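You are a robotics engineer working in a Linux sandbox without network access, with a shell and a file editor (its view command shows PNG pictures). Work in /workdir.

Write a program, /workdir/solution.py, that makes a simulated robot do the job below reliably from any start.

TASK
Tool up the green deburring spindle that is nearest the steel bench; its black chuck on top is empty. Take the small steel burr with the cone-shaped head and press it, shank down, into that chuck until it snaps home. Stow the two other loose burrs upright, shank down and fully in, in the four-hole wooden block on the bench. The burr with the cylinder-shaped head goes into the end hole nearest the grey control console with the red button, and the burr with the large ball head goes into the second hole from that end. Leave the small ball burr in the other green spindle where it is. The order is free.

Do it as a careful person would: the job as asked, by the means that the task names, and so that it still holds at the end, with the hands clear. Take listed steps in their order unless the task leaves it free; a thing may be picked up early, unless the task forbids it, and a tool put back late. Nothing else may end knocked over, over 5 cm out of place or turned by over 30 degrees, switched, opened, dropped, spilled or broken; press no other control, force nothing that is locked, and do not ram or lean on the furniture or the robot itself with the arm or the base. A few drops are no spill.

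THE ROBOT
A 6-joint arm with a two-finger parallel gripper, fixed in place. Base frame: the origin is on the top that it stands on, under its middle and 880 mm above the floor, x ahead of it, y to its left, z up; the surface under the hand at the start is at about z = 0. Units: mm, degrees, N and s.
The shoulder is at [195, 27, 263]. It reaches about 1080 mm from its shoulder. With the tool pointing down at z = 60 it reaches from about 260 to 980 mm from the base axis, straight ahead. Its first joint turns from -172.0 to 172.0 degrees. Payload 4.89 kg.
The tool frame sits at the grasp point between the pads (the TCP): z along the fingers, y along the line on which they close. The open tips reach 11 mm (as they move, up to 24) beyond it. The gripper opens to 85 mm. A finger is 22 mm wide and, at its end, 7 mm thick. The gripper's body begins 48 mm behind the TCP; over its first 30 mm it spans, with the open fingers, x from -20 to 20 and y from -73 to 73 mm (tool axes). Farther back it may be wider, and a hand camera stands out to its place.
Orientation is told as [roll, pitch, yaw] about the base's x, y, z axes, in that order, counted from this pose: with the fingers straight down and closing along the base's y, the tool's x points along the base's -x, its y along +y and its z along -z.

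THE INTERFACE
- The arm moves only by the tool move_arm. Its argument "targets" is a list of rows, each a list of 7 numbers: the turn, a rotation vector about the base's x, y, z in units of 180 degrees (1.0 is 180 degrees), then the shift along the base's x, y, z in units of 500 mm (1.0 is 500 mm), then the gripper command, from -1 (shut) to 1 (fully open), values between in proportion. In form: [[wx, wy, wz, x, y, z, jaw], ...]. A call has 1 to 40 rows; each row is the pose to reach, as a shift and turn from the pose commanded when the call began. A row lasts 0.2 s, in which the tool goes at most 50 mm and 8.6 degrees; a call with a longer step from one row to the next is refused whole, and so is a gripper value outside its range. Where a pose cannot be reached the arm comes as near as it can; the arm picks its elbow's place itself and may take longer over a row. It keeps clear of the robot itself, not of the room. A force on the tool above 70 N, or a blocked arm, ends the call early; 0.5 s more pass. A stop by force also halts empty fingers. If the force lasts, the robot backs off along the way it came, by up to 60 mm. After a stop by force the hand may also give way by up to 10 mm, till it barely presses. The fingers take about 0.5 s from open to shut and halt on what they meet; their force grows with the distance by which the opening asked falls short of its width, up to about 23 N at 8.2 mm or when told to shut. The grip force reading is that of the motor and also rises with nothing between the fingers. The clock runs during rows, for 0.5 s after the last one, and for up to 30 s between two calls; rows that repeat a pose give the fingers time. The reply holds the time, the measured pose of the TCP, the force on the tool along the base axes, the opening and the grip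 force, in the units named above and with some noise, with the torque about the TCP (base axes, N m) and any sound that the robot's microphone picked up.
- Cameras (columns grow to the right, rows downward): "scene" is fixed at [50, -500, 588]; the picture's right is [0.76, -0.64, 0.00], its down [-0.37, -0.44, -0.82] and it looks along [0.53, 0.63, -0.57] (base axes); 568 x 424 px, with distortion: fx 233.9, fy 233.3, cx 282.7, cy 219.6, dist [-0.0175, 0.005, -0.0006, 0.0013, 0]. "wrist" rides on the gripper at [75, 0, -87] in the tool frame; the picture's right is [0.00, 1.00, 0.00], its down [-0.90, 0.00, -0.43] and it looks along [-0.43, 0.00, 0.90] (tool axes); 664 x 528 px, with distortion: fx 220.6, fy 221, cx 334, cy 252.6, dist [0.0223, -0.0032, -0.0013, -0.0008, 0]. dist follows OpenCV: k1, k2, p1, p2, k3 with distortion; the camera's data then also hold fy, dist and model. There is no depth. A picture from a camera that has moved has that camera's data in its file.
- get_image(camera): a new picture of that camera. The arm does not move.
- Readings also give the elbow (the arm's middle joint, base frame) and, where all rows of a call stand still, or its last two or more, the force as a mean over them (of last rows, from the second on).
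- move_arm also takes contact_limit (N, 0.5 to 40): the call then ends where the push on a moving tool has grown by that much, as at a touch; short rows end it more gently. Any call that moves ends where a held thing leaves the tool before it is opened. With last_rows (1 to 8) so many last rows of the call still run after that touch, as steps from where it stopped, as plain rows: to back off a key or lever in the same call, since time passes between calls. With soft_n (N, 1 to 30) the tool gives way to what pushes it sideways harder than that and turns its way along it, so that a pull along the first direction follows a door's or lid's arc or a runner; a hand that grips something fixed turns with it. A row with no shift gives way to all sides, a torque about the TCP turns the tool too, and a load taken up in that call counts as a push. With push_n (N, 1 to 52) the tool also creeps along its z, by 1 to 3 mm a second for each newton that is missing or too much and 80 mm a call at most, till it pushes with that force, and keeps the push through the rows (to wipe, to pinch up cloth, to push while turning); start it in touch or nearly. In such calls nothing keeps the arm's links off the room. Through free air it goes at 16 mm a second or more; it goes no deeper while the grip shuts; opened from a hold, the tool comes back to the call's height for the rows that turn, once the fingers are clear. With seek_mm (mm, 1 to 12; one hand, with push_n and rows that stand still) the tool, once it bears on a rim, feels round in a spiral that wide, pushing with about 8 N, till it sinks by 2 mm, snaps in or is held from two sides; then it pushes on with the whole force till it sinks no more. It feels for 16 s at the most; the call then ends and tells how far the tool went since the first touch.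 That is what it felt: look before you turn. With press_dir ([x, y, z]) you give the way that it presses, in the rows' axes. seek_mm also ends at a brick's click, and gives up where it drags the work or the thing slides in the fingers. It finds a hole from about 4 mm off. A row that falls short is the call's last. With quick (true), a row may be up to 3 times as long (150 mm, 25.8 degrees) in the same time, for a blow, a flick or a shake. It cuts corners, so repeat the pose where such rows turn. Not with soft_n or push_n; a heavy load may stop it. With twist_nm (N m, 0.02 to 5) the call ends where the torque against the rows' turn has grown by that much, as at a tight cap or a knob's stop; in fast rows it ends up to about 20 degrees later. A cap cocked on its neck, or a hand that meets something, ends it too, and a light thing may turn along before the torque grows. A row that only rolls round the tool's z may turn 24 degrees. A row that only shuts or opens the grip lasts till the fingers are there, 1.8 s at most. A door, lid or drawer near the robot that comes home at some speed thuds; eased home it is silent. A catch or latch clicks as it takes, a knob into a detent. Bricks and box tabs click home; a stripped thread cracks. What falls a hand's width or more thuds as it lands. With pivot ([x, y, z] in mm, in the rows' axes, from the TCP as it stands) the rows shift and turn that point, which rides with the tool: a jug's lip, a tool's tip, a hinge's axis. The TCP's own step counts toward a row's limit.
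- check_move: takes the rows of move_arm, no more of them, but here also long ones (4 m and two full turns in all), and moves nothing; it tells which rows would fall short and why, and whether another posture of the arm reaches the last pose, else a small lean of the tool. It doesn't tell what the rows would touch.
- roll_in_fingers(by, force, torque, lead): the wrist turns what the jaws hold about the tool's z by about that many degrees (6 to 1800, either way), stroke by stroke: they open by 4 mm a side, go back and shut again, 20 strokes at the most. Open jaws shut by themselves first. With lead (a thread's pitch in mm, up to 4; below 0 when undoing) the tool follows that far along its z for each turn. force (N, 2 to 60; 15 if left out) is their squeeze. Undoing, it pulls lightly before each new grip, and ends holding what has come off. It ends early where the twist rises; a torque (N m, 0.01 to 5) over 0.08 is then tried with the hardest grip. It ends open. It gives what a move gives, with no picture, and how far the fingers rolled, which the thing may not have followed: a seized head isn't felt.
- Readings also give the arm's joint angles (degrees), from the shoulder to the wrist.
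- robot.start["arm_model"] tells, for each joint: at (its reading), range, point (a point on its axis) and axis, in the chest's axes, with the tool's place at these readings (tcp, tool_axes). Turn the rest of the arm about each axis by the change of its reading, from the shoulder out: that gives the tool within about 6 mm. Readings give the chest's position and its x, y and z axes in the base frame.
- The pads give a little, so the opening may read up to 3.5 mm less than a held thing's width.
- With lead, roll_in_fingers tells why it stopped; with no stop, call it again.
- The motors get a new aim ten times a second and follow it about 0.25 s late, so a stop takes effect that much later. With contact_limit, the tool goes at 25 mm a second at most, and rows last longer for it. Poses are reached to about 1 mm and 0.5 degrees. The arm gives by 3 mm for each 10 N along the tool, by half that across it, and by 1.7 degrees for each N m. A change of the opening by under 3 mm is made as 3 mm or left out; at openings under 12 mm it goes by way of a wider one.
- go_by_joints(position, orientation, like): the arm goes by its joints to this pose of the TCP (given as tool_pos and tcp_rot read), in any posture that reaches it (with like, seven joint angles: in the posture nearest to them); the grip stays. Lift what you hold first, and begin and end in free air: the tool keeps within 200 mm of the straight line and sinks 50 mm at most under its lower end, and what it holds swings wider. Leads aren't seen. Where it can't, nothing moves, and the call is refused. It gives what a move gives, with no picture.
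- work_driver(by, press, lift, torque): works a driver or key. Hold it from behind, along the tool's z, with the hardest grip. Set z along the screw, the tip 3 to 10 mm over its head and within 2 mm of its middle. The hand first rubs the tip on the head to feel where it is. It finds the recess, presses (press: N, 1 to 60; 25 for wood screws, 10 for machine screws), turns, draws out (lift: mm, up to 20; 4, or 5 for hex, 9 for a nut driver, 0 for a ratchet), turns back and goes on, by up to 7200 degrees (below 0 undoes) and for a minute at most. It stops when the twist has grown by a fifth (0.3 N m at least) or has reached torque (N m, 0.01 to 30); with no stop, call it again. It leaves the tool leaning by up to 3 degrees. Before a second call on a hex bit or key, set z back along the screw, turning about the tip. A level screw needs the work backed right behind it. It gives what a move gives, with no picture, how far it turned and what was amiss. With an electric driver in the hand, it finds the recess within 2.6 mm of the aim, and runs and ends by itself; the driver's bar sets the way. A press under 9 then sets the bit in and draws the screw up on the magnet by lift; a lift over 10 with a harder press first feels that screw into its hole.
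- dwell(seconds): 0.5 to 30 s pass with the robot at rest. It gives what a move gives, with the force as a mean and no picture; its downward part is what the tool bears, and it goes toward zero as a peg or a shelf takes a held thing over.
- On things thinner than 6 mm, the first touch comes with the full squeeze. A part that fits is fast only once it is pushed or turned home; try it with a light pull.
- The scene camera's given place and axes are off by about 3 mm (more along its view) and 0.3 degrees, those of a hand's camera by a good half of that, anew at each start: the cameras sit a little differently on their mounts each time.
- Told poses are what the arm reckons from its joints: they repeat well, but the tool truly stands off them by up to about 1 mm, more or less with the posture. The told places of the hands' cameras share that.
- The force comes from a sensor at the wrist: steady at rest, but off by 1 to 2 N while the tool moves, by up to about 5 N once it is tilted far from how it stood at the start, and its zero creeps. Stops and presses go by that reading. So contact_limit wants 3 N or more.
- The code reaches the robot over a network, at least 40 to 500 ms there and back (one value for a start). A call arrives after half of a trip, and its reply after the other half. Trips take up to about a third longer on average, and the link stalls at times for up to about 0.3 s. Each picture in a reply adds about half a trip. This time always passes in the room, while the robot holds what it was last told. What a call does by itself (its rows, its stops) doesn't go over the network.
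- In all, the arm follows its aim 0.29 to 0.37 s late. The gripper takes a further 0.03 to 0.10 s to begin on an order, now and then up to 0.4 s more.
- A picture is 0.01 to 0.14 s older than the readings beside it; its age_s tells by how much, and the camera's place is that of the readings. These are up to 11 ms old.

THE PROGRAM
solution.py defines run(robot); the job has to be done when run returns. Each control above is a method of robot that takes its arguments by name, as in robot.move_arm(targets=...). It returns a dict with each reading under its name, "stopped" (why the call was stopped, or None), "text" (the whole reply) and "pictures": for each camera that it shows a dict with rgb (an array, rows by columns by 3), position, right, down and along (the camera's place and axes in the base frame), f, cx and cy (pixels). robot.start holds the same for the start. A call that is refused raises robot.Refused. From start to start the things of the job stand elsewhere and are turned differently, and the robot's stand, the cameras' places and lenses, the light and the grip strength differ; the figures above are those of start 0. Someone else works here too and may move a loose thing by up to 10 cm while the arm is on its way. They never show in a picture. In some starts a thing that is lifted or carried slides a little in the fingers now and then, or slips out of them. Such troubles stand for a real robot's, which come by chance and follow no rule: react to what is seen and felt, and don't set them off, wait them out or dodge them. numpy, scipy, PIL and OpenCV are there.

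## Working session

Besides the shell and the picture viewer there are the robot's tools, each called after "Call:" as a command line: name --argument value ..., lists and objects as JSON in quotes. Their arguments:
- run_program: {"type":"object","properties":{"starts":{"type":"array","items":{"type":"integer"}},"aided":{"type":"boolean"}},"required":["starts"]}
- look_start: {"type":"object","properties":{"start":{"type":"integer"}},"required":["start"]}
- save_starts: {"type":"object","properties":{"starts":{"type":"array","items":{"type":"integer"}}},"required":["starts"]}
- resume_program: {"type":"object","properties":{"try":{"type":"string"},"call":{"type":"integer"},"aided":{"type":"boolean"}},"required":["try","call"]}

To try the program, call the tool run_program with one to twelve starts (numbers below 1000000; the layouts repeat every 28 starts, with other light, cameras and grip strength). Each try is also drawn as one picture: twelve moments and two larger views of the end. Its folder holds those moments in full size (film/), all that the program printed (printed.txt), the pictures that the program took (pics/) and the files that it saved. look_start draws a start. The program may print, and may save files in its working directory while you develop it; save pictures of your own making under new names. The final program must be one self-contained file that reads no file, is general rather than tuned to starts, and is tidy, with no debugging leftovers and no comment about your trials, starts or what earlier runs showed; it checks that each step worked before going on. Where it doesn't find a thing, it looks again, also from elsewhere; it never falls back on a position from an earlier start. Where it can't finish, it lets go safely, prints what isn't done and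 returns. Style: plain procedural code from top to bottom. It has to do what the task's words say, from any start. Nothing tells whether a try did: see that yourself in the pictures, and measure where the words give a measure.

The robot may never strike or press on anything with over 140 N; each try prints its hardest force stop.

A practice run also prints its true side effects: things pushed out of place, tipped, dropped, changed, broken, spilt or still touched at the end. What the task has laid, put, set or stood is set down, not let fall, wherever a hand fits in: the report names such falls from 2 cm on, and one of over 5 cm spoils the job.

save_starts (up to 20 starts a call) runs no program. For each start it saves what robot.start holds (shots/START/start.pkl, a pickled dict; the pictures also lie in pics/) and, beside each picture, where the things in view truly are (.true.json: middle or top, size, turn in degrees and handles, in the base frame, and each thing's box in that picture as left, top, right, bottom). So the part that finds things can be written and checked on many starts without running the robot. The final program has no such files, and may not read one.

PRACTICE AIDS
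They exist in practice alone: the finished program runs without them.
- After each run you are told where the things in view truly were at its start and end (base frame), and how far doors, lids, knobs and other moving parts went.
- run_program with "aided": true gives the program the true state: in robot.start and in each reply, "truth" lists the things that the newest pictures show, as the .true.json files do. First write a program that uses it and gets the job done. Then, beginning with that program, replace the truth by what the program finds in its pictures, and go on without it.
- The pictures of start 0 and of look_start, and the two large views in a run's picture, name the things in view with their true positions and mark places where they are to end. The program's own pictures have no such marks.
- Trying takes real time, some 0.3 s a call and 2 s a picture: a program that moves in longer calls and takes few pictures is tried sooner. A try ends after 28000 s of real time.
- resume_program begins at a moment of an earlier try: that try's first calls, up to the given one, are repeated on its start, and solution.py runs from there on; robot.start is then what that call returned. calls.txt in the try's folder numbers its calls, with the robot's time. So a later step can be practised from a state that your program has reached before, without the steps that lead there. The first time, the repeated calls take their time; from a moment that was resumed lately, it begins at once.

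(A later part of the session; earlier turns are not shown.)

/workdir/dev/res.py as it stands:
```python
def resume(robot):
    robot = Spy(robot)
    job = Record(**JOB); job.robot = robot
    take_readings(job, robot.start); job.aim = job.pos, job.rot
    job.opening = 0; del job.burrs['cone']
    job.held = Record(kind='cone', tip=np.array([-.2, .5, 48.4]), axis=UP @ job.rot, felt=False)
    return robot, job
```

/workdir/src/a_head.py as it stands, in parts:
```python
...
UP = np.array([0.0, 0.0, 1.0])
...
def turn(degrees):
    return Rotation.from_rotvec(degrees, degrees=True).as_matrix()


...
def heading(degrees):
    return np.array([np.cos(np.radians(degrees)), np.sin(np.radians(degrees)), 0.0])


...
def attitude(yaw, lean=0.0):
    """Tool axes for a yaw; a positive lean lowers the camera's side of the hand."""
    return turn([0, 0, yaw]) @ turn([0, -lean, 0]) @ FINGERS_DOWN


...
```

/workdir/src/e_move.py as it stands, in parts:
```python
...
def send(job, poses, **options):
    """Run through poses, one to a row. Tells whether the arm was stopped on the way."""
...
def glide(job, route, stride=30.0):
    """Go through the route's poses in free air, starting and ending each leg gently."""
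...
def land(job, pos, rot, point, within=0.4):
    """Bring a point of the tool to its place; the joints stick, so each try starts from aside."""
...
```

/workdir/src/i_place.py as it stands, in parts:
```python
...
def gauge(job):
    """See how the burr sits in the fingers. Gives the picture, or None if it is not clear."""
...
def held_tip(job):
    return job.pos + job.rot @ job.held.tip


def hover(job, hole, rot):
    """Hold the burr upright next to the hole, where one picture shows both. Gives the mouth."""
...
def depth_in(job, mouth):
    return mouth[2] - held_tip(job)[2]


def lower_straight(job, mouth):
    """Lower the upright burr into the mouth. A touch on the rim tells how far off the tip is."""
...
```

```bash
cd /workdir; cat src/f_find.py src/g_burr.py
```

```text
# ---------------------------------------------------------------- finding the fixed things

def colour_mask(view, low, high, vivid, bright):
    """Pixels of this range of hues, once the picture's greys have been made neutral."""
    if not hasattr(view, "hsv"):
        rgb = cv2.GaussianBlur(view.rgb.astype(np.float32), (0, 0), 0.6)
        greys = (view.grey > np.percentile(view.grey, 60)) & (np.ptp(rgb, axis=2) < 0.25 * view.grey)
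        white = np.median(rgb[greys], axis=0) if greys.any() else np.full(3, 160, np.float32)
        view.hsv = cv2.cvtColor(rgb / white, cv2.COLOR_RGB2HSV)
    hue, saturation, value = np.moveaxis(view.hsv, 2, 0)
    return ((hue - low) % 360 < high - low) & (saturation > vivid) & (value > bright) & (view.free > 0)


def block_guesses(view):
    """Wooden patches of about the block's size, as (middle, bearing), the likeliest first."""
    wood = cv2.morphologyEx(colour_mask(view, 18, 44, 0.3, 0.4).astype(np.uint8),
                            cv2.MORPH_CLOSE, np.ones((3, 3), np.uint8))
    guesses = []
    for pixels in blobs(wood, 60):
        spots = on_level(view, pixels, BLOCK_TOP - 4)[:, :2]
        middle, sizes, slant = cv2.minAreaRect(spots.astype(np.float32))
        if 220 < norm(middle) < 620 and 85 < max(sizes) < 210 and 25 < min(sizes) < 100:
            misfit = abs(max(sizes) - 153) + abs(min(sizes) - 48)
            guesses.append((misfit, np.array([*middle, 0.0]), slant + 90 * (sizes[1] > sizes[0])))
    return [guess[1:] for guess in sorted(guesses, key=lambda guess: guess[0])]


def hole_merit(view, middles, rim=5.6):
    """How much each place looks like a dark hole of about 7 mm in a lighter, level face."""
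    ring = np.array([heading(degrees) for degrees in range(0, 360, 30)])
    inside = sample(view.grey, project(view, middles[:, None] + 1.4 * ring[::2])).mean(1)
    pixels = project(view, middles[:, None] + rim * ring)
    around = np.sort(sample(view.grey, pixels), axis=1)[:, 1]
    return (around - inside) / (around + inside + 10) * in_sight(view, pixels).all(1)


def level_grid(reach, step):
    marks = np.arange(-reach, reach + step / 2, step)
    return np.array([[x, y, 0.0] for x in marks for y in marks])


def find_hole(view, guess, reach, radius):
    """The middle of the open hole within reach of the guess, on the guess's level, or None."""
    middles = guess + level_grid(reach, 0.5)
    merit = hole_merit(view, middles)
    if merit.max() < 0.15:
        return None
    middle, grown = middles[merit.argmax()], 0.0
    ring = np.array([heading(degrees) for degrees in range(0, 360, 12)])
    for search in (2, 1.2, 1):
        points = middle + (radius + grown) * ring
        pixels = project(view, points)
        along = project(view, points + 0.1 * np.cross(UP, ring)) - pixels
        normals = unit(along[:, ::-1] * [1, -1])
        normals *= np.sign((normals * (pixels - pixels.mean(0))).sum(1))[:, None]
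        gap, worth = find_edges(view, pixels, normals, search)
        slope = np.array([((project(view, points + 0.1 * way) - pixels) * normals).sum(1) / 0.1
                          for way in (*np.eye(3)[:2], ring)]).T
        change = np.linalg.solve((slope.T * worth) @ slope + 0.1 * np.eye(3), (slope.T * worth) @ gap)
        middle, grown = middle + [*change[:2], 0], grown + change[2]
    if worth.mean() < 0.8 or np.sqrt(np.mean((gap - slope @ change) ** 2)) > 0.4 or abs(grown) > 0.9:
        return None
    return middle


def set_cell(job, origin, along):
    job.origin = np.array([origin[0], origin[1], 0.0])
    job.frame = turn([0, 0, along - 90])


def high_look(job, place, yaw):
    """A picture from above all the furniture, with the hand over this place."""
    out = (place - job.arm.root) * [1, 1, 0]
    pos = job.arm.root * [1, 1, 0] + unit(out) * max(norm(out), 270) + 400 * UP
    yaw = bearing(out) - 20 + np.clip(wrap(yaw - bearing(out) + 20), -150, 150)
    glide(job, [(pos, attitude(yaw))], 40.0)
    return look(job)


def find_block(job, views):
    """Find the block from above; views are added to as the search goes on."""
    tried = []
    for sweep in range(9):
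        for middle, along in [guess for view in views[::-1] for guess in block_guesses(view)]:
            if any(norm(middle - other) < 40 for other in tried):
                continue
            tried.append(middle)
            views.append(high_look(job, middle + 40 * unit(middle), bearing(middle)))
            for seen, along in block_guesses(views[-1]):
                if norm(seen - middle) < 120:
                    return seen, along
        # Look around from where the hand is, then from farther to the robot's right.
        out = job.pos - job.arm.root
        place = job.pos if sweep % 3 < 2 else job.arm.root + 400 * heading(max(bearing(out) - 35, -80))
        views.append(high_look(job, place, bearing(out) - 20 + (110, -110, 0)[sweep % 3]))
        views.append(make_view(job.robot.get_image(camera="scene")["pictures"]["scene"]))
    raise Stuck("the wooden block was not found")


def red_buttons(view, middle):
    """Red buttons on a yellow collar, as places on the console's level, near the block."""
    collar = cv2.dilate(colour_mask(view, 42, 66, 0.45, 0.5).astype(np.uint8), np.ones((7, 7), np.uint8))
    places = [on_level(view, pixels.mean(0), 255.0)[0]
              for pixels in blobs(colour_mask(view, -20, 12, 0.35, 0.5), 20)
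              if collar[pixels[:, 1], pixels[:, 0]].sum() > 4]
    return [place for place in places if 300 < norm((place - middle)[:2]) < 600]


def green_spindles(view):
    """Places of olive green bodies with black bellows on top."""
    places = []
    for pixels in blobs(colour_mask(view, 72, 120, 0.2, 0.15), 40):
        place = on_level(view, pixels.mean(0), 62.0)[0]
        area = len(pixels) / pixels_per_mm(view, place) ** 2
        top = project(view, place * [1, 1, 0] + level_grid(15, 15) + 135 * UP)
        dark = np.median(sample(view.hsv[..., 2], top))
        if 700 < area < 14000 and dark < 0.4 and in_sight(view, top).all():
            places.append(place * [1, 1, 0])
    return places


def survey_cell(job, views):
    """Find the block, the console's end of it and the spindle that is nearest the bench."""
    middle, along = find_block(job, views)
    for shift in (None, 130, -130, 260, -260):
        if shift is not None:
            across = along + 90 * np.sign(heading(along + 90) @ middle)
            views.append(high_look(job, middle + shift * heading(along) + 30 * heading(across), across))
        buttons = [place for view in views for place in red_buttons(view, middle)
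                   if abs((place - middle) @ heading(along + 90)) < 130]
        spindles = [place for view in views for place in green_spindles(view)
                    if norm(place - middle) < 480]
        if buttons and len(spindles) > 1:
            break
    if not buttons:
        raise Stuck("the console with the red button was not found")
    button = np.median(buttons, axis=0)
    set_cell(job, middle, along + 180 * ((button - middle) @ heading(along) > 0))
    job.furniture = {"block": ((-21, -76, 0), (21, 76, BLOCK_TOP + 1), 1.0),
                     "console": ((-36, -530, 0), (96, -104, 222), 5.0),
                     "switches": ((-68, -400, 88), (-36, -126, 132), 8.0),
                     "lamps": ((-50, -400, 155), (-36, -126, 185), 6.0),
                     "keys": ((-62, -490, 28), (-36, -440, 190), 8.0),
                     "button": ((-5, -480, 220), (65, -390, 270), 15.0),
                     "spindle frame": ((100, 70, 0), (900, 480, 25), 10.0),
                     "fence": ((60, 450, 0), (1500, 1500, 2000), 20.0)}
    job.spindle = np.median(spindles, axis=0) if spindles else None
    if spindles:
        mark_spindle(job, job.spindle, 25.0)
    mark_tray(job, views)


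def mark_spindle(job, place, doubt):
    x, y, _ = to_cell(job, place)
    job.furniture["spindle"] = ((x - 75, y - 48, 0), (x + 48, y + 48, 160), doubt + 5)
    job.furniture["nose"] = ((x - 17, y - 17, 0), (x + 17, y + 17, CHUCK_TOP - 17), doubt + 2)
    job.furniture["chuck"] = ((x - 9, y - 9, 0), (x + 9, y + 9, CHUCK_TOP), doubt)


def mark_tray(job, views):
    """Keep clear of the green tray, as far as its rim is seen to reach."""
    corners = []
    for view in views:
        for pixels in blobs(colour_mask(view, 120, 165, 0.2, 0.3), 2500)[:1]:
            spots = to_cell(job, on_level(view, pixels, 40.0))
            eye = to_cell(job, view.origin)
            corners.append((np.percentile(spots[:, :2], 99.7, axis=0), eye[:2]))
    if corners:
        near = np.max([np.where(corner > eye, corner, corner - 0.1 * (eye - corner))
                       for corner, eye in corners], axis=0)
        job.furniture["tray"] = ((near[0] - 270, near[1] - 410, 0), (*near, 42), 4.0)


def locate_holes(job):
    """Fix the block by its holes, seen from several sides, and with it the camera's mounting."""
    yaw = bearing(job.frame[:, 0])
    views = look_from(job, from_cell(job, [-50, 25, 200]), yaw)
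    places = np.array([[0, y, BLOCK_TOP] for y in HOLE_Y])
    shifts, best = level_grid(14, 1.0), (0.0,)
    for swing in np.arange(-7, 7.5, 0.7) if views else ():
        holes = from_cell(job, places @ turn([0, 0, swing]).T)
        merit = np.sort([hole_merit(views[0], hole + shifts) for hole in holes], axis=0)[1:].mean(0)
        best = max(best, (merit.max(), swing, merit.argmax()))
    if best[0] < 0.1:
        raise Stuck("the block's holes were not found")
    set_cell(job, job.origin + shifts[best[2]], yaw + 90 + best[1])
    for place, swing in (((60, 15, 170), 180), ((0, 85, 170), -90), ((-15, 10, 170), 0),
                         ((-80, 10, 170), 0)):
        views += look_from(job, from_cell(job, place), yaw + swing)
    sightings = [(view, index, project(view, hole)) for view in views for index in range(4)
                 for hole in [find_hole(view, hole_mouth(job, index), 4, HOLE_RADIUS)]
                 if hole is not None]
    if len(sightings) < 6:
        raise Stuck("the block's holes were not seen well enough")
    origin, along = job.origin, bearing(job.frame[:, 1])

    def misfit(numbers):
        set_cell(job, origin[:2] + numbers[6:8], along + numbers[8])
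        for view in views:
            mount_camera(view, numbers[:6])
        misses = [project(view, hole_mouth(job, index)) - pixel for view, index, pixel in sightings]
        return np.r_[np.ravel(misses) / 0.25, numbers[:3] / 1.5, numbers[3:6] / 0.15]
    numbers = least_squares(misfit, np.zeros(9), loss="soft_l1", f_scale=2.0).x
    misfit(numbers)
    job.mount = numbers[:6]
    return views


def locate_chuck(job):
    """Find the open bore of the spindle's chuck; gives its mouth."""
    if job.spindle is None:
        raise Stuck("the green spindle was not found")
    yaw = chuck_yaw(job)
    guess, views = job.spindle + CHUCK_TOP * UP, []
    for places in (((-60, 30, 170), (-30, -35, 170)), ((-90, -20, 200), (-10, 20, 190))):
        for place in places:
            views += look_from(job, guess + turn([0, 0, yaw]) @ place, yaw)
        middles = guess + level_grid(50, 1.0)
        merit = np.sort([hole_merit(view, middles) for view in views], axis=0)[-2]
        if merit.max() > 0.15:
            mouth = middles[merit.argmax()]
            mark_spindle(job, mouth, 2.0)
            found = [find_hole(view, mouth, 2, BORE_RADIUS)
                     for place in ((-45, 0, 130), (-15, 0, 130))
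                     for view in look_from(job, mouth + turn([0, 0, yaw]) @ place, yaw)]
            found = [hole for hole in found if hole is not None]
            if found:
                return np.mean(found, axis=0)
    raise Stuck("the open bore of the chuck was not found")


def chuck_yaw(job):
    """The yaw at the chuck: the camera looks past it at the bare bench."""
    return bearing(job.origin - job.spindle) - 30 * np.sign(to_cell(job, job.spindle)[1])


# ---------------------------------------------------------------- finding the burrs

def head_of(burr):
    return burr.tip + GRIP_AT[burr.kind] * burr.axis


def is_lying(burr):
    return burr.axis[2] < 0.5


def hole_of(job, burr):
    """The number of the block's hole that the burr stands in, or None."""
    for index in range(4):
        if not is_lying(burr) and norm((burr.tip - hole_mouth(job, index))[:2]) < 5:
            return index
    return None


def on_bench(kind, head, axis):
    """A burr that rests on the bench, with its head over this place."""
    tip = head - GRIP_AT[kind] * axis
    return Record(kind=kind, tip=np.r_[tip[:2], 3.0 * (axis[2] < 0.5)], axis=axis, floor=None)


def in_hole(kind, mouth, depth):
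    return Record(kind=kind, tip=mouth - depth * UP, axis=UP, floor=mouth[2] + 1.5)


def open_sight(job, eye, point):
    """Whether no furniture stands between the eye and the point."""
    line = np.linspace(point + 25 * unit(eye - point), eye, 25)
    return furniture_gap(job, line).min() > -12


def good_views(job, views, point, count):
    """The views that show this point largest."""
    showing = [view for view in views if in_sight(view, project(view, point[None]))[0]
               and open_sight(job, view.origin, point)]
    return sorted(showing, key=lambda view: norm(view.origin - point))[:count]


def refit(views, burr, reaches=(3, 2, 1.5, 1, 1)):
    """Fit a resting burr anew, as free as its way of resting leaves it."""
    if is_lying(burr):
        frame, spread = turn([0, 0, bearing(burr.axis)]), (3, 3, 0.6, 10, 0.5)
    elif burr.floor is None:
        frame, spread = np.eye(3), (3, 3, 0.6, 0.3, 0.3)
    else:
        frame, spread = np.eye(3), (1.2, 1.2, 0.6, 1.5, 1.5)
    return fit_burr(views, burr.kind, free_pose(burr.kind, burr.tip, burr.axis, frame), spread,
                    floor=burr.floor, reaches=reaches)


def dark_spots(job, view, level):
    """Places on this level over the bench that look like a burr's dark head."""
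    x, y = np.meshgrid(np.arange(-450, 112, 1.5), np.arange(-520, 450, 1.5))
    grid = from_cell(job, np.stack([x, y, np.full_like(x, level)], -1))
    pixels = project(view, grid)
    grey = cv2.GaussianBlur(sample(view.grey, pixels), (0, 0), 0.8)
    ground = cv2.morphologyEx(grey, cv2.MORPH_CLOSE, cv2.getStructuringElement(cv2.MORPH_ELLIPSE, (19, 19)))
    dark = cv2.GaussianBlur((ground - grey) / (ground + 15) * in_sight(view, pixels), (0, 0), 2.2)
    spots = grid[(dark > 0.2) & (dark >= cv2.dilate(dark, np.ones((7, 7), np.uint8)))]
    return spots[furniture_gap(job, spots) > -6]


def likeness(view, heads, axes):
    """How much darker than their flanks and ends burrs with these heads and axes would be."""
    along = np.array([-33, -27, -21, -15, -10, -2, 2.0])[:, None]
    flank = np.array([6.5, 6.5, 6.5, 6.5, 7, 9, 9])[:, None]
    spine = heads[:, None] + along * axes[:, None]
    side = unit(np.cross(axes, view.origin - heads))[:, None]
    pixels = project(view, np.stack([spine, spine + flank * side, spine - flank * side]))
    inside, left, right = sample(view.grey, pixels)
    outside = np.minimum(left, right)
    contrast = np.tanh(4 * (outside - inside) / (outside + inside + 20)) * in_sight(view, pixels[0])
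    ends = sample(view.grey, project(view, heads[:, None] + np.array([[-52], [22]]) * axes[:, None]))
    lit = np.clip((ends - inside[:, [0, -1]]) / (outside - inside + 1)[:, [0, -1]].clip(1), 0, 1)
    return contrast.mean(1) * (0.4 + 0.3 * lit.sum(1))


def bench_guesses(job, views):
    """Guesses (likeness, head, axis) at burrs that stand or lie on the bench, the best first."""
    lying = unit([heading(degrees) + 0.065 * UP for degrees in range(0, 360, 6)])
    for view in views:
        if not hasattr(view, "guesses"):
            view.guesses = []
            for level, axes in ((39.0, UP[None]), (5.5, lying)):
                for head in dark_spots(job, view, level):
                    merit = likeness(view, np.tile(head, (len(axes), 1)), axes)
                    if merit.max() > 0.3 and open_sight(job, view.origin, head):
                        view.guesses.append((head, axes[merit.argmax()]))
    rated = []
    for head, axis in [guess for view in views for guess in view.guesses]:
        merits = sorted(likeness(view, head[None], axis[None])[0]
                        for view in good_views(job, views, head, 4))[-3:]
        rated.append((sum(merits) / max(len(merits), min(len(views), 2)), head, axis))
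    distinct = []
    for merit, head, axis in sorted(rated, key=lambda guess: -guess[0]):
        if merit > 0.25 and not any(norm(head - other) < 6 and axis @ way > 0.9
                                    for _, other, way in distinct):
            distinct.append((merit, head, axis))
    return distinct


def name_burr(views, guesses):
    """Fit guesses of each kind at one burr; the best fit notes its lead over the other kinds."""
    fits = sorted((refit(views, guess) for guess in guesses), key=lambda fit: -fit.support)
    best = fits[0]
    best.lead = best.support - max(fit.support for fit in fits if fit.kind != best.kind)
    best.scale = sorted([pixels_per_mm(view, head_of(best)) for view, support
                         in zip(views, best.supports) if support > 0.5] + [0, 0])[-2]
    return best


def name_on_bench(views, head, axis):
    slides = (-4, 0, 4) if axis[2] < 0.5 else (0,)
    return name_burr(views, [on_bench(kind, head + slide * axis, axis)
                             for kind in SHAPES for slide in slides])


def sightings(job, views):
    """What may be burrs in the block or on the bench, the best fit first."""
    fits = []
    for index in range(4):
        mouth = hole_mouth(job, index)
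        showing = good_views(job, views, mouth + 15 * UP, 4)
        if showing and all(find_hole(view, mouth, 1.5, HOLE_RADIUS) is None for view in showing):
            fits.append(name_burr(showing, [in_hole(kind, mouth, HOLE_DEPTH) for kind in SHAPES]))
    for _, head, axis in bench_guesses(job, views)[:8]:
        fits.append(name_on_bench(good_views(job, views, head, 4), head, axis))
    distinct = []
    for fit in sorted(fits, key=lambda fit: -fit.support):
        if fit.support > 0.4 and all(
                np.linalg.norm(burr_balls(fit)[0][:, None] - burr_balls(other)[0], axis=2).min() > 4.5
                for other in distinct):
            distinct.append(fit)
    return distinct


def is_sure(fit):
    return fit.support > 0.68 and fit.lead > 0.05 and fit.scale > 0.7


def look_at(job, point, count=2):
    """Close pictures of a point, each from another side."""
    views, eyes = [], []
    now = bearing(-job.rot[:, 0])
    for apart in (25, 12):
        for back, height in ((110, 170), (160, 180), (210, 200), (150, 260), (120, 330)):
            for swing in sorted(range(-180, 180, 20), key=abs):
                eye = np.r_[point[:2], height] - back * heading(now + swing)
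                rot = attitude(now + swing)
                pos = eye - rot @ CAMERA_IN_TOOL
                if (len(views) < count and open_sight(job, eye, point)
                        and all(angle_between(eye - point, other - point) > apart for other in eyes)
                        and clearance(job, pos, rot, job.width) > 8):
                    travel(job, pos, rot)
                    views.append(look(job))
                    eyes.append(eye)
    return views


def find_burrs(job, kinds, views, spots=()):
    """Find these burrs; where the views leave doubt, look closer and then from other places."""
    for kind in kinds:
        job.burrs.pop(kind, None)
    stations, spots, visited = list(STATIONS), list(spots), []
    while True:
        doubts = []
        for fit in sightings(job, views[-8:]):
            if any(norm(head_of(fit) - head_of(known)) < 9 for known in job.burrs.values()):
                continue
            if is_sure(fit) and fit.kind in kinds and fit.kind not in job.burrs:
                job.burrs[fit.kind] = fit
            elif all(norm(head_of(fit) - place) > 12 for place in visited):
                doubts.append(fit)
        spots = [head_of(fit) for fit in doubts if fit.support > (0.66 if stations else 0.5)] + spots
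        spots = [spot for spot in spots if all(norm(spot - place) > 12 for place in visited)]
        if all(kind in job.burrs for kind in kinds):
            return
        if spots and len(visited) < 10:
            visited.append(spots[0])
            views = views + look_at(job, spots[0], 3)
        elif stations:
            *place, yaw = stations.pop(0)
            views = views + look_from(job, from_cell(job, place), bearing(job.frame[:, 0]) + yaw)
        else:
            return
```

```bash
cd /workdir; cat src/h_pick.py src/i_place.py; for f in dev/dbg.py dev/m3.py dev/m4.py dev/res.py dev/mk.sh dev/off.py last.sh mont.py crop.py; do echo "#### $f"; cat $f; done; ls runs
```

```text
# ---------------------------------------------------------------- taking a burr

def in_tool(burr, pos, rot):
    return Record(kind=burr.kind, tip=(burr.tip - pos) @ rot, axis=burr.axis @ rot, felt=False)


def grip_place(burr, rot):
    """Where the TCP goes so that the pads take the burr by its head."""
    head, reach = head_of(burr), finger_reach(11)
    if not is_lying(burr):
        return head - rot @ [0, 0, reach - 9]
    # The lower corner of the pads stays just over the bench, with the head just inside it.
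    inset = (HEAD_RADIUS[burr.kind] - 0.8) / (abs(rot[2, 0]) + abs(rot[2, 2]))
    return head - rot @ [np.sign(-rot[2, 0]) * (11 - inset), 0, reach - inset]


def upright_attitudes(held, rot):
    """Attitudes of the hand, all the way round, in which the held burr stands upright."""
    upright = turn_between(rot @ held.axis, UP) @ rot
    return [turn([0, 0, swing]) @ upright for swing in range(0, 360, 8)]


def room_at_hole(job, held, rot, hole):
    """The clearance of the hand as it sets the burr into a hole and lets go of it."""
    pos = hole.mouth - hole.depth * UP - rot @ held.tip
    return min(clearance(job, pos, rot, OPEN, ignore=held.kind),
               clearance(job, pos + (hole.depth + 12) * UP, rot, 11, ignore=held.kind) - 1)


def plan_grip(job, burr, hole, avoid=()):
    """The best grip (yaw, lean, opening) for a burr that is to go into a hole, or None."""
    now = bearing(-job.rot[:, 0])
    if is_lying(burr):
        yaw = bearing(-burr.axis)
        choices = [(yaw, lean, cost) for lean, cost in ((30, 0), (40, 1), (22, 2), (50, 3), (15, 4))]
        choices += [(yaw + 180, lean, 7) for lean in (-50, -60)]
    else:
        choices = [(now + swing, lean, 0.15 * abs(lean) + 0.008 * abs(swing) + 2 * (lean > 0))
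                   for lean in (0, -12, -24, 15, -36, -48, -60) for swing in range(-180, 180, 10)]
    grips, best = [], -np.inf
    for yaw, lean, cost in choices:
        rot = attitude(yaw, lean)
        pos = grip_place(burr, rot)
        for opening, narrow in ((OPEN, 0), (17, 3)):
            if 10 - cost - narrow > best - 3 or is_lying(burr):
                room = min(clearance(job, pos - back * rot[:, 2], rot, opening, ignore=burr.kind)
                           + 3 * is_lying(burr) * (back == 0) for back in (0, 20, 45))
                merit = min(room, 10) - cost - narrow - 4 * sum(
                    abs(wrap(yaw - other.yaw)) < 30 and lean == other.lean for other in avoid)
                if room > 0:
                    grips.append(Record(yaw=yaw, lean=lean, opening=opening, merit=merit))
                    best = max(best, merit)
    for grip in sorted(grips, key=lambda grip: -grip.merit)[:12]:
        rot = attitude(grip.yaw, grip.lean)
        held = in_tool(burr, grip_place(burr, rot), rot)
        if hole is None or any(room_at_hole(job, held, other, hole) > 0.5
                               for other in upright_attitudes(held, rot)):
            return grip
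    return None


def grip_attitude(grip, burr):
    """The grip's attitude, lined up with the burr if that is lying."""
    skew = (bearing(burr.axis) - grip.yaw + 90) % 180 - 90 if is_lying(burr) else 0
    return attitude(grip.yaw + skew, grip.lean)


def take(job, kind, grip):
    """Close in on a burr, looking again on the way, grip it and lift it. Tells whether it did."""
    burr = job.burrs[kind]
    set_jaws(job, 45)
    views = []
    for back in (70, 42, 22):
        rot = grip_attitude(grip, burr)
        pos = grip_place(burr, rot) - back * rot[:, 2]
        if not views and clearance(job, pos, rot, job.width) < 3:
            if back == 70:
                continue
            set_jaws(job, grip.opening)
        if views:
            if back == 22:
                set_jaws(job, grip.opening)
            glide(job, [(pos, rot)], 15.0)
        else:
            travel(job, pos, rot)
        views.append(look(job))
        fit = refit(views[-1:], burr)
        if fit.support < 0.5 or norm(head_of(fit) - head_of(burr)) > 5:
            return False
        burr = job.burrs[kind] = refit(views, fit, (1.5, 1, 1))
    rot = grip_attitude(grip, burr)
    pos = grip_place(burr, rot)
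    if is_lying(burr):
        glide(job, [(pos + 3 * UP, rot)], 10.0)
        feel(job, -6 * UP, stride=1.0)
        floor = job.pos[2]
        for _ in range(3):
            if job.pos[2] < floor + 0.4:
                send(job, [(job.aim[0] + 0.8 * UP, rot)] * 2)
    else:
        land(job, pos, rot, rot.T @ (head_of(burr) - pos), 0.6)
    set_jaws(job, 0)
    if not 6.5 < job.width < 13.5:
        let_go(job)
        return False
    job.held = in_tool(burr, job.pos, job.rot)
    job.held.tip[1] = job.held.axis[1] = 0.0
    del job.burrs[kind]
    if hole_of(job, burr) is not None:
        rise = (HOLE_DEPTH + 10) * UP
    elif clearance(job, job.pos + 20 * UP, job.rot, job.width) > 0:
        rise = 20 * UP
    else:
        rise = 6 * UP - 15 * job.rot[:, 2]
    glide(job, [(job.aim[0] + rise, job.aim[1])], 6.0)
    return True


def let_go(job):
    """Open the fingers and draw them back from what they held."""
    job.held = None
    set_jaws(job, OPEN)
    glide(job, [(job.aim[0] - 25 * job.aim[1][:, 2], job.aim[1])], 10.0)


# ---------------------------------------------------------------- setting a burr into a hole

def gauge(job):
    """See how the burr sits in the fingers. Gives the picture, or None if it is not clear."""
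    view, held = look(job), job.held
    pose_of = free_pose(held.kind, job.pos + job.rot @ held.tip, job.rot @ held.axis, job.rot)
    fits = []
    for slide, swivel in [(slide, swivel) for slide in (0, -3, 3)
                          for swivel in (0, -5, 5, -11, 11, -18, 18)]:
        spread = (0.7, 0.4, 0.3 if held.felt and not slide else 1.5, 1.5, 10)
        fits.append(fit_burr([view], held.kind, pose_of, spread, (0, 0, slide, 0, swivel)))
        fits[-1].support -= 0.004 * norm(fits[-1].numbers / (0.7, 0.4, 1.5, 1.5, 10)) ** 2
    best = max(fits, key=lambda fit: fit.support)
    if best.support < 0.5:
        return None
    job.held = in_tool(best, job.pos, job.rot)
    job.held.felt = held.felt and abs(best.numbers[2]) < 1
    return view


def held_tip(job):
    return job.pos + job.rot @ job.held.tip


def hover(job, hole, rot):
    """Hold the burr upright next to the hole, where one picture shows both. Gives the mouth."""
    for turn_number in range(4):
        rot = turn_between(rot @ job.held.axis, UP) @ rot
        sight = rot @ (job.held.tip - CAMERA_IN_TOOL)
        beyond = hole.berth - 14 * norm(sight[:2]) / abs(sight[2])
        pos = hole.mouth + 14 * UP + max(beyond, 0) * unit(sight * [1, 1, 0]) - rot @ job.held.tip
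        if turn_number:
            glide(job, [(pos, rot)], 10.0)
        else:
            travel(job, pos, rot)
        view = gauge(job)
        if view is None:
            return None
        if angle_between(job.rot @ job.held.axis, UP) < 1.2:
            break
    seen = find_hole(view, hole.mouth, 2, hole.radius)
    return hole.mouth if seen is None else seen


def depth_in(job, mouth):
    return mouth[2] - held_tip(job)[2]


def lower_straight(job, mouth):
    """Lower the upright burr into the mouth. A touch on the rim tells how far off the tip is."""
    rot = job.aim[1]
    land(job, mouth + 3 * UP - rot @ job.held.tip, rot, job.held.tip)
    if feel(job, -7.5 * UP, 2.5, 0.7):
        sight = job.held.tip - CAMERA_IN_TOOL
        job.held.tip = job.held.tip + sight * depth_in(job, mouth) / (rot @ sight)[2]
        job.held.felt = True


def tilt_in(job, mouth, rot, side, lean=26, back=0.7, fore=0.3, push=2.5):
    """Dip the edge of the tilted tip into the mouth and bring the burr upright under a push."""
    def pose(ahead, height, tilt):
        tilted = turn(tilt * np.cross(UP, side)) @ rot
        return mouth + ahead * side + height * UP - tilted @ job.held.tip, tilted
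    glide(job, [(job.aim[0] + 4 * UP, job.aim[1])], 10.0)
    land(job, *pose(-back, 3, lean), job.held.tip, 0.4)
    zero = job.force[2]
    feel(job, -6 * UP, 2.5, 0.6)
    height = -depth_in(job, mouth)
    job.dbg = (held_tip(job) - mouth) @ np.column_stack([side, np.cross(UP, side), UP])
    poses = [pose(-back + (back + fore) * min(2 * share, 1), height, lean * (1 - share))
             for share in np.linspace(0, 1, 20)]
    bear_down(job, poses[:1] * 3 + poses + poses[-1:] * 5, push, zero)


def sink(job, hole, mouth):
    """Guide a shank that has entered down to the bottom, giving way to what pushes it aside."""
    for _ in range(6):
        if depth_in(job, mouth) > hole.depth - 1:
            break
        before, free = depth_in(job, mouth), job.force.copy()
        feel(job, -(hole.depth + 3 - before) * UP, 5.0)
        aside = (job.force - free) * [1, 1, 0]
        if depth_in(job, mouth) < hole.depth - 1:
            send(job, [(job.aim[0] + 0.7 * unit(aside) + 0.5 * UP, job.aim[1])] * 2)


def insert(job, hole):
    """Bring the held burr's shank into the hole, as far as it goes under a light push."""
    tried = []
    for attempt in range(10):
        choices = []
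        for rot in upright_attitudes(job.held, job.rot):
            yaw = bearing(rot[:, 1]) - 90
            merit = min(room_at_hole(job, job.held, rot, hole), 8)
            if merit > 0:
                merit -= 0.03 * abs(wrap(yaw - hole.yaw))
                choices.append((merit - sum(abs(wrap(yaw - other)) < 20 for other in tried), yaw, rot))
        if not choices:
            break
        _, yaw, rot = max(choices, key=lambda choice: choice[0])
        tried.append(yaw)
        mouth = hover(job, hole, rot)
        if mouth is None:
            continue
        rot = job.aim[1]
        lower_straight(job, mouth)
        if abs(depth_in(job, mouth)) < 3.5:
            # Tilting swivels the burr a little, so the side is the one that turns it back.
            tilt_in(job, mouth, rot, heading(yaw) * (-1 if job.held.axis[0] < 0.02 else 1))
        if depth_in(job, mouth) > 3:
            sink(job, hole, mouth)
            if depth_in(job, mouth) > hole.depth / 2:
                return
        glide(job, [(job.aim[0] + (depth_in(job, mouth) + 12) * UP, job.aim[1])], 8.0)
    raise Stuck(f"the {job.held.kind} burr did not go into its hole")


def block_hole(job, index):
    return Record(mouth=hole_mouth(job, index), depth=HOLE_DEPTH, radius=HOLE_RADIUS, berth=11,
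                  yaw=bearing(job.frame[:, 0]))


#### dev/dbg.py

# ---- development only
import time as _time, pickle as _pickle
np.set_printoptions(precision=2, suppress=True, linewidth=200)
TRUE = {}; QUIET = False
VIEWS = []
class Spy:
    def __init__(self, robot):
        self.robot, self.start, self.Refused = robot, robot.start, robot.Refused
        self.n = 0; self.t = 0
        self.note(robot.start)
    def note(self, r):
        for t in r.get('truth', []) or []:
            TRUE[t['name']] = t
        self.t = r.get('time', self.t)
    def __getattr__(self, name):
        f = getattr(self.robot, name)
        def call(**kw):
            r = f(**kw); self.n += 1; self.note(r); self.last = r; self.rd = r if 'wrist_torque' in r else getattr(self, 'rd', None)
            if r.get('stopped') and 'contact_limit' not in kw: print('   STOP', self.n, r['stopped'], r['wrist_force'], r['tool_pos'])
            return r
        return call
_look = look
def look(job):
    v = _look(job)
    VIEWS.append(dict(n=job.robot.n, pos=job.pos, rot=job.rot, width=job.width, mount=job.mount.copy(), truth={k: t for k, t in TRUE.items() if 'burr' in k or 'chuck' in k}))
    with open('views.pkl', 'wb') as f: _pickle.dump(VIEWS, f)
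    return v
def new_job(robot):
    job = Record(robot=robot, hands={}, furniture={}, burrs={}, held=None, spindle=None, mount=np.zeros(6), opening=85.0, stopped=None)
    job.arm = measure_arm(robot.start["arm_model"], np.array(robot.start["chest position"], float))
    take_readings(job, robot.start)
    job.aim = job.pos, job.rot
    return job
NAME = dict(cone='cone burr', cylinder='cylinder burr', ball='large ball burr')
def _wrap(name, after):
    f = globals()[name]
    def g(job, *a, **k):
        r = f(job, *a, **k); after(job, r, *a, **k); return r
    globals()[name] = g
def _g(job, r):
    h = job.held; t = TRUE.get(NAME[h.kind])
    c = job.pos + job.rot @ (h.tip + LENGTH[h.kind] / 2 * h.axis)
    QUIET or print(f'  gauge {job.robot.n}', r is not None, 'tip', h.tip.round(1), f'tilt {angle_between(job.rot @ h.axis, UP):.1f}', 'w', job.width, *(('err', (c - t['centre']).round(1), t['tilt']) if t else ()))
_wrap('gauge', _g)
def _f(job, r, *a, **k):
    QUIET or print(f'  feel {job.robot.n}', r, 'tip' if job.held else 'pos', (held_tip(job) if job.held else job.pos).round(1), 'F', job.force, [l for l in job.text.split('\n') if 'sound' in l.lower() or 'click' in l.lower()])
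_wrap('feel', _f)
_wrap('plan_grip', lambda job, r, *a, **k: print('  grip', r and {k: round(float(v), 1) for k, v in vars(r).items()}))
_wrap('take', lambda job, r, *a, **k: print('  take', job.robot.n, a[0], r, job.width))
_wrap('hover', lambda job, r, hole, rot: QUIET or print('  hover', job.robot.n, None if r is None else r - hole.mouth))
_wrap('sightings', lambda job, r, *a: print('  sight', job.robot.n, [f'{f.kind[:3]} {to_cell(job, head_of(f)).round()} {f.support:.2f} {f.lead:.2f} {f.scale:.1f}' for f in r]))
def save_job(job):
    with open('job.pkl', 'wb') as f: _pickle.dump({k: v for k, v in vars(job).items() if k not in ('robot', 'hands')} | {'hands': {}}, f)
def load_job(robot, path):
    job = Record(**_pickle.load(open(path, 'rb'))); job.robot = robot
    take_readings(job, robot.start); job.aim = job.pos, job.rot
    return job
def extra(job):
    return [l for l in job.text.split('\n') if not l.startswith(('time', 'tool_pos', 'tcp_rot', 'wrist_', 'gripper_', 'joint', 'elbow', 'chest'))]
#### dev/m3.py
def run(robot):
    robot = Spy(robot)
    job = new_job(robot)
    pics = robot.start['pictures']
    views = [make_view(pics['scene']), make_view(pics['wrist'], job.pos, job.rot, job.width)]
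    survey_cell(job, views)
    vs = locate_holes(job)
    find_burrs(job, list(SHAPES), vs)
    mouth = locate_chuck(job)
    save_job(job)
    chuck = Record(mouth=mouth, depth=CHUCK_DEPTH, radius=BORE_RADIUS, berth=17, yaw=chuck_yaw(job))
    print('chuck', mouth)
    take(job, 'cone', plan_grip(job, job.burrs['cone'], chuck))
    insert(job, chuck)
    for i in range(14):
        send(job, [(job.aim[0] - 1.0 * UP, job.aim[1])] * 3)
        print('push', robot.n, held_tip(job).round(1), job.force, job.width, [l for l in job.text.split('\n') if 'sound' in l.lower() or 'click' in l.lower()])
        if job.force[2] > 25: break
    print(job.text)
    look(job); print(TRUE['cone burr'])
    let_go(job)
    look(job); print(TRUE['cone burr'])
    glide(job, [(job.aim[0] + 30 * UP, job.aim[1])])
    for kind in ('cylinder', 'ball'):
        hole = block_hole(job, GOAL_HOLE[kind])
        if take(job, kind, plan_grip(job, job.burrs[kind], hole)):
            insert(job, hole)
            let_go(job)
            job.burrs[kind] = in_hole(kind, hole.mouth, 20)
            look(job); print(TRUE[NAME[kind]])
#### dev/m4.py
QUIET = True
def run(robot):
    robot, job = resume(robot)
    hole = Record(mouth=np.array([428.2, -44.2, 281.6]), depth=17.2, radius=3.0, berth=17)
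    r0 = r = attitude(-150)
    for kw in (dict(lean=26, back=.7, fore=.3), dict(lean=20, back=.6, fore=0, push=3), dict(lean=32, back=.9, fore=0.3, push=2)):
        print(kw)
        for a, b in ((0, 0), (0, .5), (0, -.5), (.5, 0), (-.5, 0), (0, .9), (0, -.9)):
            mouth = hover(job, hole, r); r = job.aim[1]
            sg = 1 if job.held.axis[0] < 0 else -1
            side = -heading(-150) * sg; lat = np.cross(UP, side)
            ax = np.degrees(job.held.axis[:2])
            lower_straight(job, mouth); d0 = depth_in(job, mouth)
            if d0 > 2: glide(job, [(job.aim[0] + d0 * UP, job.aim[1])], 8.)
            e = a * side + b * lat
            tilt_in(job, mouth + e, r, side, **kw)
            d = depth_in(job, mouth)
            print(f'{sg:2d} sw', ax.round(), 'straight' * int(d0 > 2), 'land', (job.dbg + [a, b, 0]).round(1), f'-> {d:.1f}', job.force)
            glide(job, [(job.aim[0] + (8 + d) * UP, job.aim[1])], 8.)
#### dev/res.py
def resume(robot):
    robot = Spy(robot)
    job = Record(**JOB); job.robot = robot
    take_readings(job, robot.start); job.aim = job.pos, job.rot
    job.opening = 0; del job.burrs['cone']
    job.held = Record(kind='cone', tip=np.array([-.2, .5, 48.4]), axis=UP @ job.rot, felt=False)
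    return robot, job
#### dev/mk.sh
cd /workdir; cat src/*.py dev/dbg.py "$@" > solution.py; python3 -m py_compile solution.py
#### dev/off.py
import json,glob,os,sys
import numpy as np, cv2
G={}
for f in sorted(glob.glob('/workdir/src/*.py')):
    exec(compile(open(f).read(),f,'exec'),globals())
MOUNT=np.array([[0,1,0],[-.9025,0,-.4306],[-.4306,0,.9025]])
def lv(f,width=85.,offset=None):
    c=json.load(open(f.replace('.png','.json'))); c['rgb']=cv2.imread(f)[:,:,::-1].copy()
    if 'scene' in f: return make_view(c)
    A=np.array([c['right'],c['down'],c['along']]); R=A.T@MOUNT; p=np.array(c['position'])-R@CAMERA_IN_TOOL
    v=make_view(c,p,R,width)
    if offset is not None: mount_camera(v,np.array(offset))
    return v
def draw(v,b,k=5,half=(45,60),floor=None,mask=True):
    u0,v0=(project(v,b.tip+25*b.axis)-half).round().astype(int)
    M=np.array([[k,0,-u0*k+(k-1)/2],[0,k,-v0*k+(k-1)/2]],float)
    im=cv2.warpAffine((255*(v.rgb[:,:,::-1]/255.)**.7).astype(np.uint8),M,(2*half[0]*k,2*half[1]*k),flags=cv2.INTER_CUBIC)
    if mask:
        m=cv2.warpAffine(v.free,M,(2*half[0]*k,2*half[1]*k),flags=cv2.INTER_NEAREST)
        im[cv2.morphologyEx(m,cv2.MORPH_GRADIENT,np.ones((2,2),np.uint8))>0]=(255,128,0)
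    P,N=burr_outline(v,b.kind,b.tip,b.axis,floor)
    for p in project(v,P): cv2.circle(im,tuple((M@[*p,1]).round().astype(int).tolist()),1,(0,255,0),-1)
    cv2.putText(im,f'{b.kind} {b.support:.2f}',(2,14),0,.5,(0,0,255))
    return im
def sheet(ims,cols,out='/tmp/a.png'):
    ims=list(ims)
    while len(ims)%cols: ims.append(ims[0]*0)
    cv2.imwrite(out,np.vstack([np.hstack(ims[i:i+cols]) for i in range(0,len(ims),cols)]))
np.set_printoptions(precision=2,suppress=True,linewidth=200)
import pickle
def load_run(d):
    V=pickle.load(open(d+'/views.pkl','rb')); fs=sorted(glob.glob(d+'/pics/*wrist.png'),key=lambda f:int(os.path.basename(f).split('_')[0]))[1:]
    job=Record(**pickle.load(open(d+'/job.pkl','rb'))) if os.path.exists(d+'/job.pkl') else None
    out=[]
    for m,f in zip(V,fs):
        c=json.load(open(f.replace('.png','.json'))); c['rgb']=cv2.imread(f)[:,:,::-1].copy()
        v=make_view(c,m['pos'],m['rot'],m['width']); mount_camera(v,V[-1]['mount']); v.meta=m; v.file=f; out.append(v)
    return job,out
#### last.sh
d=$(ls -d /workdir/runs/* | tail -1); echo $d; cat $d/printed.txt; ls $d/pics/*.png | xargs -n1 basename | sed 's/_wrist.png//' | tr '\n' ' '
#### mont.py
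import sys,cv2,numpy as np
out=sys.argv[1]; cols=int(sys.argv[2]); k=float(sys.argv[3]); fs=sys.argv[4:]
ims=[]
for f in fs:
    box=None
    if ':' in f: f,b=f.split(':'); box=list(map(int,b.split(',')))
    im=cv2.imread(f)
    if box: im=im[box[1]:box[3],box[0]:box[2]]
    ims.append(cv2.resize(im,None,fx=k,fy=k,interpolation=cv2.INTER_CUBIC if k>1 else cv2.INTER_AREA))
H=max(i.shape[0] for i in ims);W=max(i.shape[1] for i in ims)
ims=[cv2.copyMakeBorder(i,0,H-i.shape[0],0,W-i.shape[1],cv2.BORDER_CONSTANT) for i in ims]
while len(ims)%cols: ims.append(np.zeros_like(ims[0]))
cv2.imwrite(out,np.vstack([np.hstack(ims[i:i+cols]) for i in range(0,len(ims),cols)]))
#### crop.py
import sys,cv2
p=sys.argv[1]; x0,y0,x1,y1=map(int,sys.argv[2:6]); k=float(sys.argv[6]); 
im=cv2.imread(p)[y0:y1,x0:x1]
cv2.imwrite(sys.argv[7] if len(sys.argv)>7 else '/tmp/c.png',cv2.resize(im,None,fx=k,fy=k,interpolation=cv2.INTER_CUBIC))
002_start1
004_start0
005_start4
006_start0
007_start0
008_start28
009_start2
010_start0
010_start1
010_start4
011_start1
011_start16
011_start21
011_start23
011_start27
011_start7
012_start0
013_start0
014_start0
015_start0
016_start0
017_start0
018_start0
019_start0
020_start0
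021_start0
```

```bash
cd /workdir; cat > dev/m6.py <<'EOF'
QUIET = True
def run(robot):
    robot, job = resume(robot)
    hole = Record(mouth=np.array([428.2, -44.2, 281.6]), depth=17.2, radius=3.0, berth=17)
    r = attitude(-150)
    for lean in (12, 18):
        mouth = hover(job, hole, r); r = job.aim[1]
        side = -heading(-150); F = np.column_stack([side, np.cross(UP, side), UP])
        lower_straight(job, mouth)
        def pose(ahead, height, tilt):
            tilted = turn(tilt * np.cross(UP, side)) @ r
            return mouth + ahead * side + height * UP - tilted @ job.held.tip, tilted
        glide(job, [(job.aim[0] + 4 * UP, job.aim[1])], 10.0)
        land(job, *pose(-1.2, 2, lean), job.held.tip, 0.35)
        send(job, [job.aim] * 3); zero = job.force.copy()
        def step(d, tag):
            send(job, [(job.aim[0] + F @ d, job.aim[1])] * 3)
            cmd = (job.aim[0] + job.aim[1] @ job.held.tip - mouth) @ F
            f = (job.force - zero) @ F
            print(tag, 'cmd %.1f %.1f' % (cmd[0], cmd[2]), 'tip %.1f %.1f %.1f' % tuple((held_tip(job) - mouth) @ F), 'F %.1f %.1f %.1f' % tuple(f))
            return f
        for i in range(12):
            if step([0, 0, -.4], 'dn')[2] > 1.2: break
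        for i in range(7):
            step([.4, 0, 0], 'fw')
        for n in (2, 3, 4):
            for i in range(n): step([0, 0, .25], 'up')
            for i in range(8):
                if step([0, 0, -.4], 'dn')[2] > 2.5: break
            if depth_in(job, mouth) > 1.5: break
        glide(job, [(job.aim[0] + 10 * UP, job.aim[1])], 8.)
        gauge(job); print('swivel', np.degrees(job.held.axis[:2]))
EOF
dev/mk.sh dev/job012.py dev/res.py dev/m6.py
```

```text
(no output)
```

Call:
resume_program --try "012_start0" --call 37 --aided true

```text
start 0: the program ran to its end; ended at 191 s after 81 calls; force stops 0; side effects: burr cone is still touched; picture: runs/022_start0/film.png
truly, at the start (base frame, mm): near spindle chuck middle [428.0, -44.0, 273.0], turned to 0.0 degrees (shut 0.0, open 360.0); cylinder burr middle [189.0, -300.0, 4.0], turned -90.0 degrees; fourth burr hole top [270.0, -369.0, 8.0], turned -90.0 degrees; large ball burr middle [178.0, -267.0, 23.0], turned 109.0 degrees; third burr hole top [270.0, -333.0, 8.0], turned -90.0 degrees; near spindle switch middle [219.0, -465.0, 110.0], turned to 0.0 degrees (shut 0.0, open 80.0); far spindle switch middle [219.0, -540.0, 110.0], turned to 0.0 degrees (shut 0.0, open 80.0); near brush switch middle [219.0, -615.0, 110.0], turned to 0.0 degrees (shut 0.0, open 80.0); console emergency stop button middle [300.0, -750.0, 250.0], slid to 0.0 (shut 0.0, open 6.0); cone burr middle [270.0, -261.0, 33.0], turned -90.0 degrees; far brush switch middle [219.0, -690.0, 110.0], turned to 0.0 degrees (shut 0.0, open 80.0); near spindle nose middle [428.0, -44.0, 204.0], turned to 0.0 degrees (shut -4.0, open 4.0)
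truly, at the end (base frame, mm): near spindle chuck middle [428.0, -45.0, 273.0], turned to -0.4 degrees (shut 0.0, open 360.0); cylinder burr middle [189.0, -300.0, 4.0], turned -90.0 degrees; fourth burr hole top [270.0, -369.0, 8.0], turned -90.0 degrees; large ball burr middle [178.0, -267.0, 23.0], turned 109.0 degrees; third burr hole top [270.0, -333.0, 8.0], turned -90.0 degrees; cone burr middle [436.0, -40.0, 313.0], turned -83.0 degrees; near spindle nose middle [428.0, -45.0, 204.0], turned to 0.1 degrees (shut -4.0, open 4.0); far spindle chuck middle [780.0, -35.0, 267.0], turned to 0.0 degrees (shut 0.0, open 360.0); far spindle nose middle [780.0, -35.0, 201.0], turned to 0.0 degrees (shut -4.0, open 4.0)
truly, parts that move: near spindle chuck turns from 0 (shut) to 360 (open) degrees: 0 at the start, -0.4 to 0.1 on the way, -0.4 at the end; near spindle switch turns from 0 (shut) to 80 (open) degrees: 0 at the start, 0 to 0 on the way, 0 at the end; far spindle switch turns from 0 (shut) to 80 (open) degrees: 0 at the start, 0 to 0 on the way, 0 at the end; near brush switch turns from 0 (shut) to 80 (open) degrees: 0 at the start, 0 to 0 on the way, 0 at the end; console emergency stop button slides from 0 (shut) to 6 (open) mm: 0 at the start, 0 to 0 on the way, 0 at the end; far brush switch turns from 0 (shut) to 80 (open) degrees: 0 at the start, 0 to 0 on the way, 0 at the end; near spindle nose turns from -4 (shut) to 4 (open) degrees: 0 at the start, -0.2 to 0.1 on the way, 0.1 at the end; far spindle chuck turns from 0 (shut) to 360 (open) degrees: 0 at the start, 0 to 0 on the way, 0 at the end
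2 0.3 0.1
fw cmd 0.0 0.0 tip -0.2 0.1 -0.0 F 0.4 0.2 -0.1
fw cmd 0.4 0.0 tip -0.4 0.1 0.1 F 0.5 0.3 -0.1
fw cmd 0.8 0.0 tip -0.3 0.2 0.1 F 0.4 0.3 -0.2
fw cmd 1.2 0.0 tip 0.4 0.1 -0.1 F -0.3 -0.3 -0.1
fw cmd 1.6 0.0 tip 0.4 0.1 -0.1 F -0.4 -0.2 0.1
up cmd 1.6 0.3 tip 0.5 0.0 -0.1 F -0.0 -0.1 -0.1
up cmd 1.6 0.5 tip 0.6 0.0 -0.1 F 0.1 -0.2 0.1
dn cmd 1.6 0.1 tip 0.6 0.1 -0.1 F -0.1 -0.2 -0.1
dn cmd 1.6 -0.3 tip 0.6 0.1 -0.1 F 0.1 -0.0 -0.3
dn cmd 1.6 -0.7 tip 0.6 0.1 -0.1 F 0.3 -0.1 -0.1
dn cmd 1.6 -1.1 tip 0.3 0.1 -0.9 F 0.3 -0.1 0.6
dn cmd 1.6 -1.5 tip 0.4 0.1 -0.9 F 0.2 -0.0 0.8
dn cmd 1.6 -1.9 tip 0.4 0.1 -0.9 F 0.4 0.0 2.8
up cmd 1.6 -1.6 tip 0.4 0.1 -1.0 F 0.3 0.3 2.5
up cmd 1.6 -1.4 tip 0.5 0.1 -1.0 F 0.5 0.1 2.6
up cmd 1.6 -1.1 tip 0.5 0.2 -1.0 F 0.6 0.1 0.2
dn cmd 1.6 -1.5 tip 0.5 0.2 -1.0 F 0.5 0.3 0.1
dn cmd 1.6 -1.9 tip 0.5 -0.0 -1.0 F 0.5 0.4 2.5
dn cmd 1.6 -2.3 tip 0.5 -0.0 -1.0 F 0.4 0.3 2.7
up cmd 1.6 -2.1 tip 0.5 -0.1 -1.1 F 0.5 0.1 2.8
up cmd 1.6 -1.8 tip 0.5 -0.1 -1.1 F 0.5 0.3 2.8
up cmd 1.6 -1.6 tip 0.5 -0.1 -1.1 F 0.6 0.0 2.9
up cmd 1.6 -1.3 tip 0.6 0.0 -1.1 F 0.5 0.3 2.6
dn cmd 1.6 -1.7 tip 0.6 0.1 -1.1 F 0.5 0.2 2.7
swivel [ 3.69 -1.27]
dn cmd -1.2 1.6 tip -1.0 0.2 1.9 F -0.0 0.1 -0.1
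dn cmd -1.2 1.2 tip -1.0 0.2 1.9 F 0.2 0.1 -0.1
dn cmd -1.2 0.8 tip -1.2 0.3 0.7 F 0.3 -0.1 -0.1
dn cmd -1.2 0.4 tip -1.2 0.3 0.8 F 0.5 0.1 0.1
dn cmd -1.2 0.0 tip -1.2 0.3 0.8 F 0.4 0.0 -0.1
dn cmd -1.2 -0.4 tip -1.1 0.2 0.2 F 0.2 -0.1 2.0
fw cmd -0.8 -0.4 tip -1.1 0.2 0.2 F 0.3 -0.1 1.9
fw cmd -0.4 -0.4 tip -0.8 0.3 -0.1 F 0.4 0.2 1.2
fw cmd 0.0 -0.4 tip -0.1 -0.2 -0.3 F -0.3 1.0 0.1
fw cmd 0.4 -0.4 tip -0.2 -0.2 -0.3 F -0.3 0.6 0.0
fw cmd 0.8 -0.4 tip 0.8 0.1 -0.5 F -0.7 0.2 -0.2
fw cmd 1.2 -0.4 tip 0.8 0.1 -0.5 F -0.5 0.3 -0.2
fw cmd 1.6 -0.4 tip 0.8 0.2 -0.5 F -0.5 0.2 -0.3
up cmd 1.6 -0.1 tip 0.8 0.1 -0.5 F -0.5 0.1 -0.3
up cmd 1.6 0.1 tip 0.8 0.2 -0.5 F -0.4 0.2 -0.1
dn cmd 1.6 -0.3 tip 0.8 0.2 -0.5 F -0.3 0.1 -0.3
dn cmd 1.6 -0.7 tip 0.8 0.2 -0.5 F -0.3 0.1 -0.2
dn cmd 1.6 -1.1 tip 1.4 0.6 -1.1 F 0.2 0.1 -0.5
dn cmd 1.6 -1.5 tip 1.4 0.6 -1.1 F 0.0 0.1 0.0
dn cmd 1.6 -1.9 tip 1.5 0.5 -1.4 F 0.2 0.3 2.5
dn cmd 1.6 -2.3 tip 1.4 0.6 -1.4 F 0.1 0.3 2.3
dn cmd 1.6 -2.7 tip 1.4 0.6 -1.4 F 0.1 0.3 2.2
dn cmd 1.6 -3.1 tip 1.7 0.6 -1.5 F 0.4 0.6 3.0
up cmd 1.6 -2.8 tip 1.7 0.6 -1.6 F 0.3 0.3 2.8
up cmd 1.6 -2.6 tip 1.7 0.6 -1.6 F 0.6 0.3 2.7
up cmd 1.6 -2.3 tip 1.7 0.6 -1.6 F 0.6 0.2 2.9
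dn cmd 1.6 -2.7 tip 1.7 0.6 -1.6 F 0.5 0.3 2.6
swivel [ 5.2  -2.13]
```

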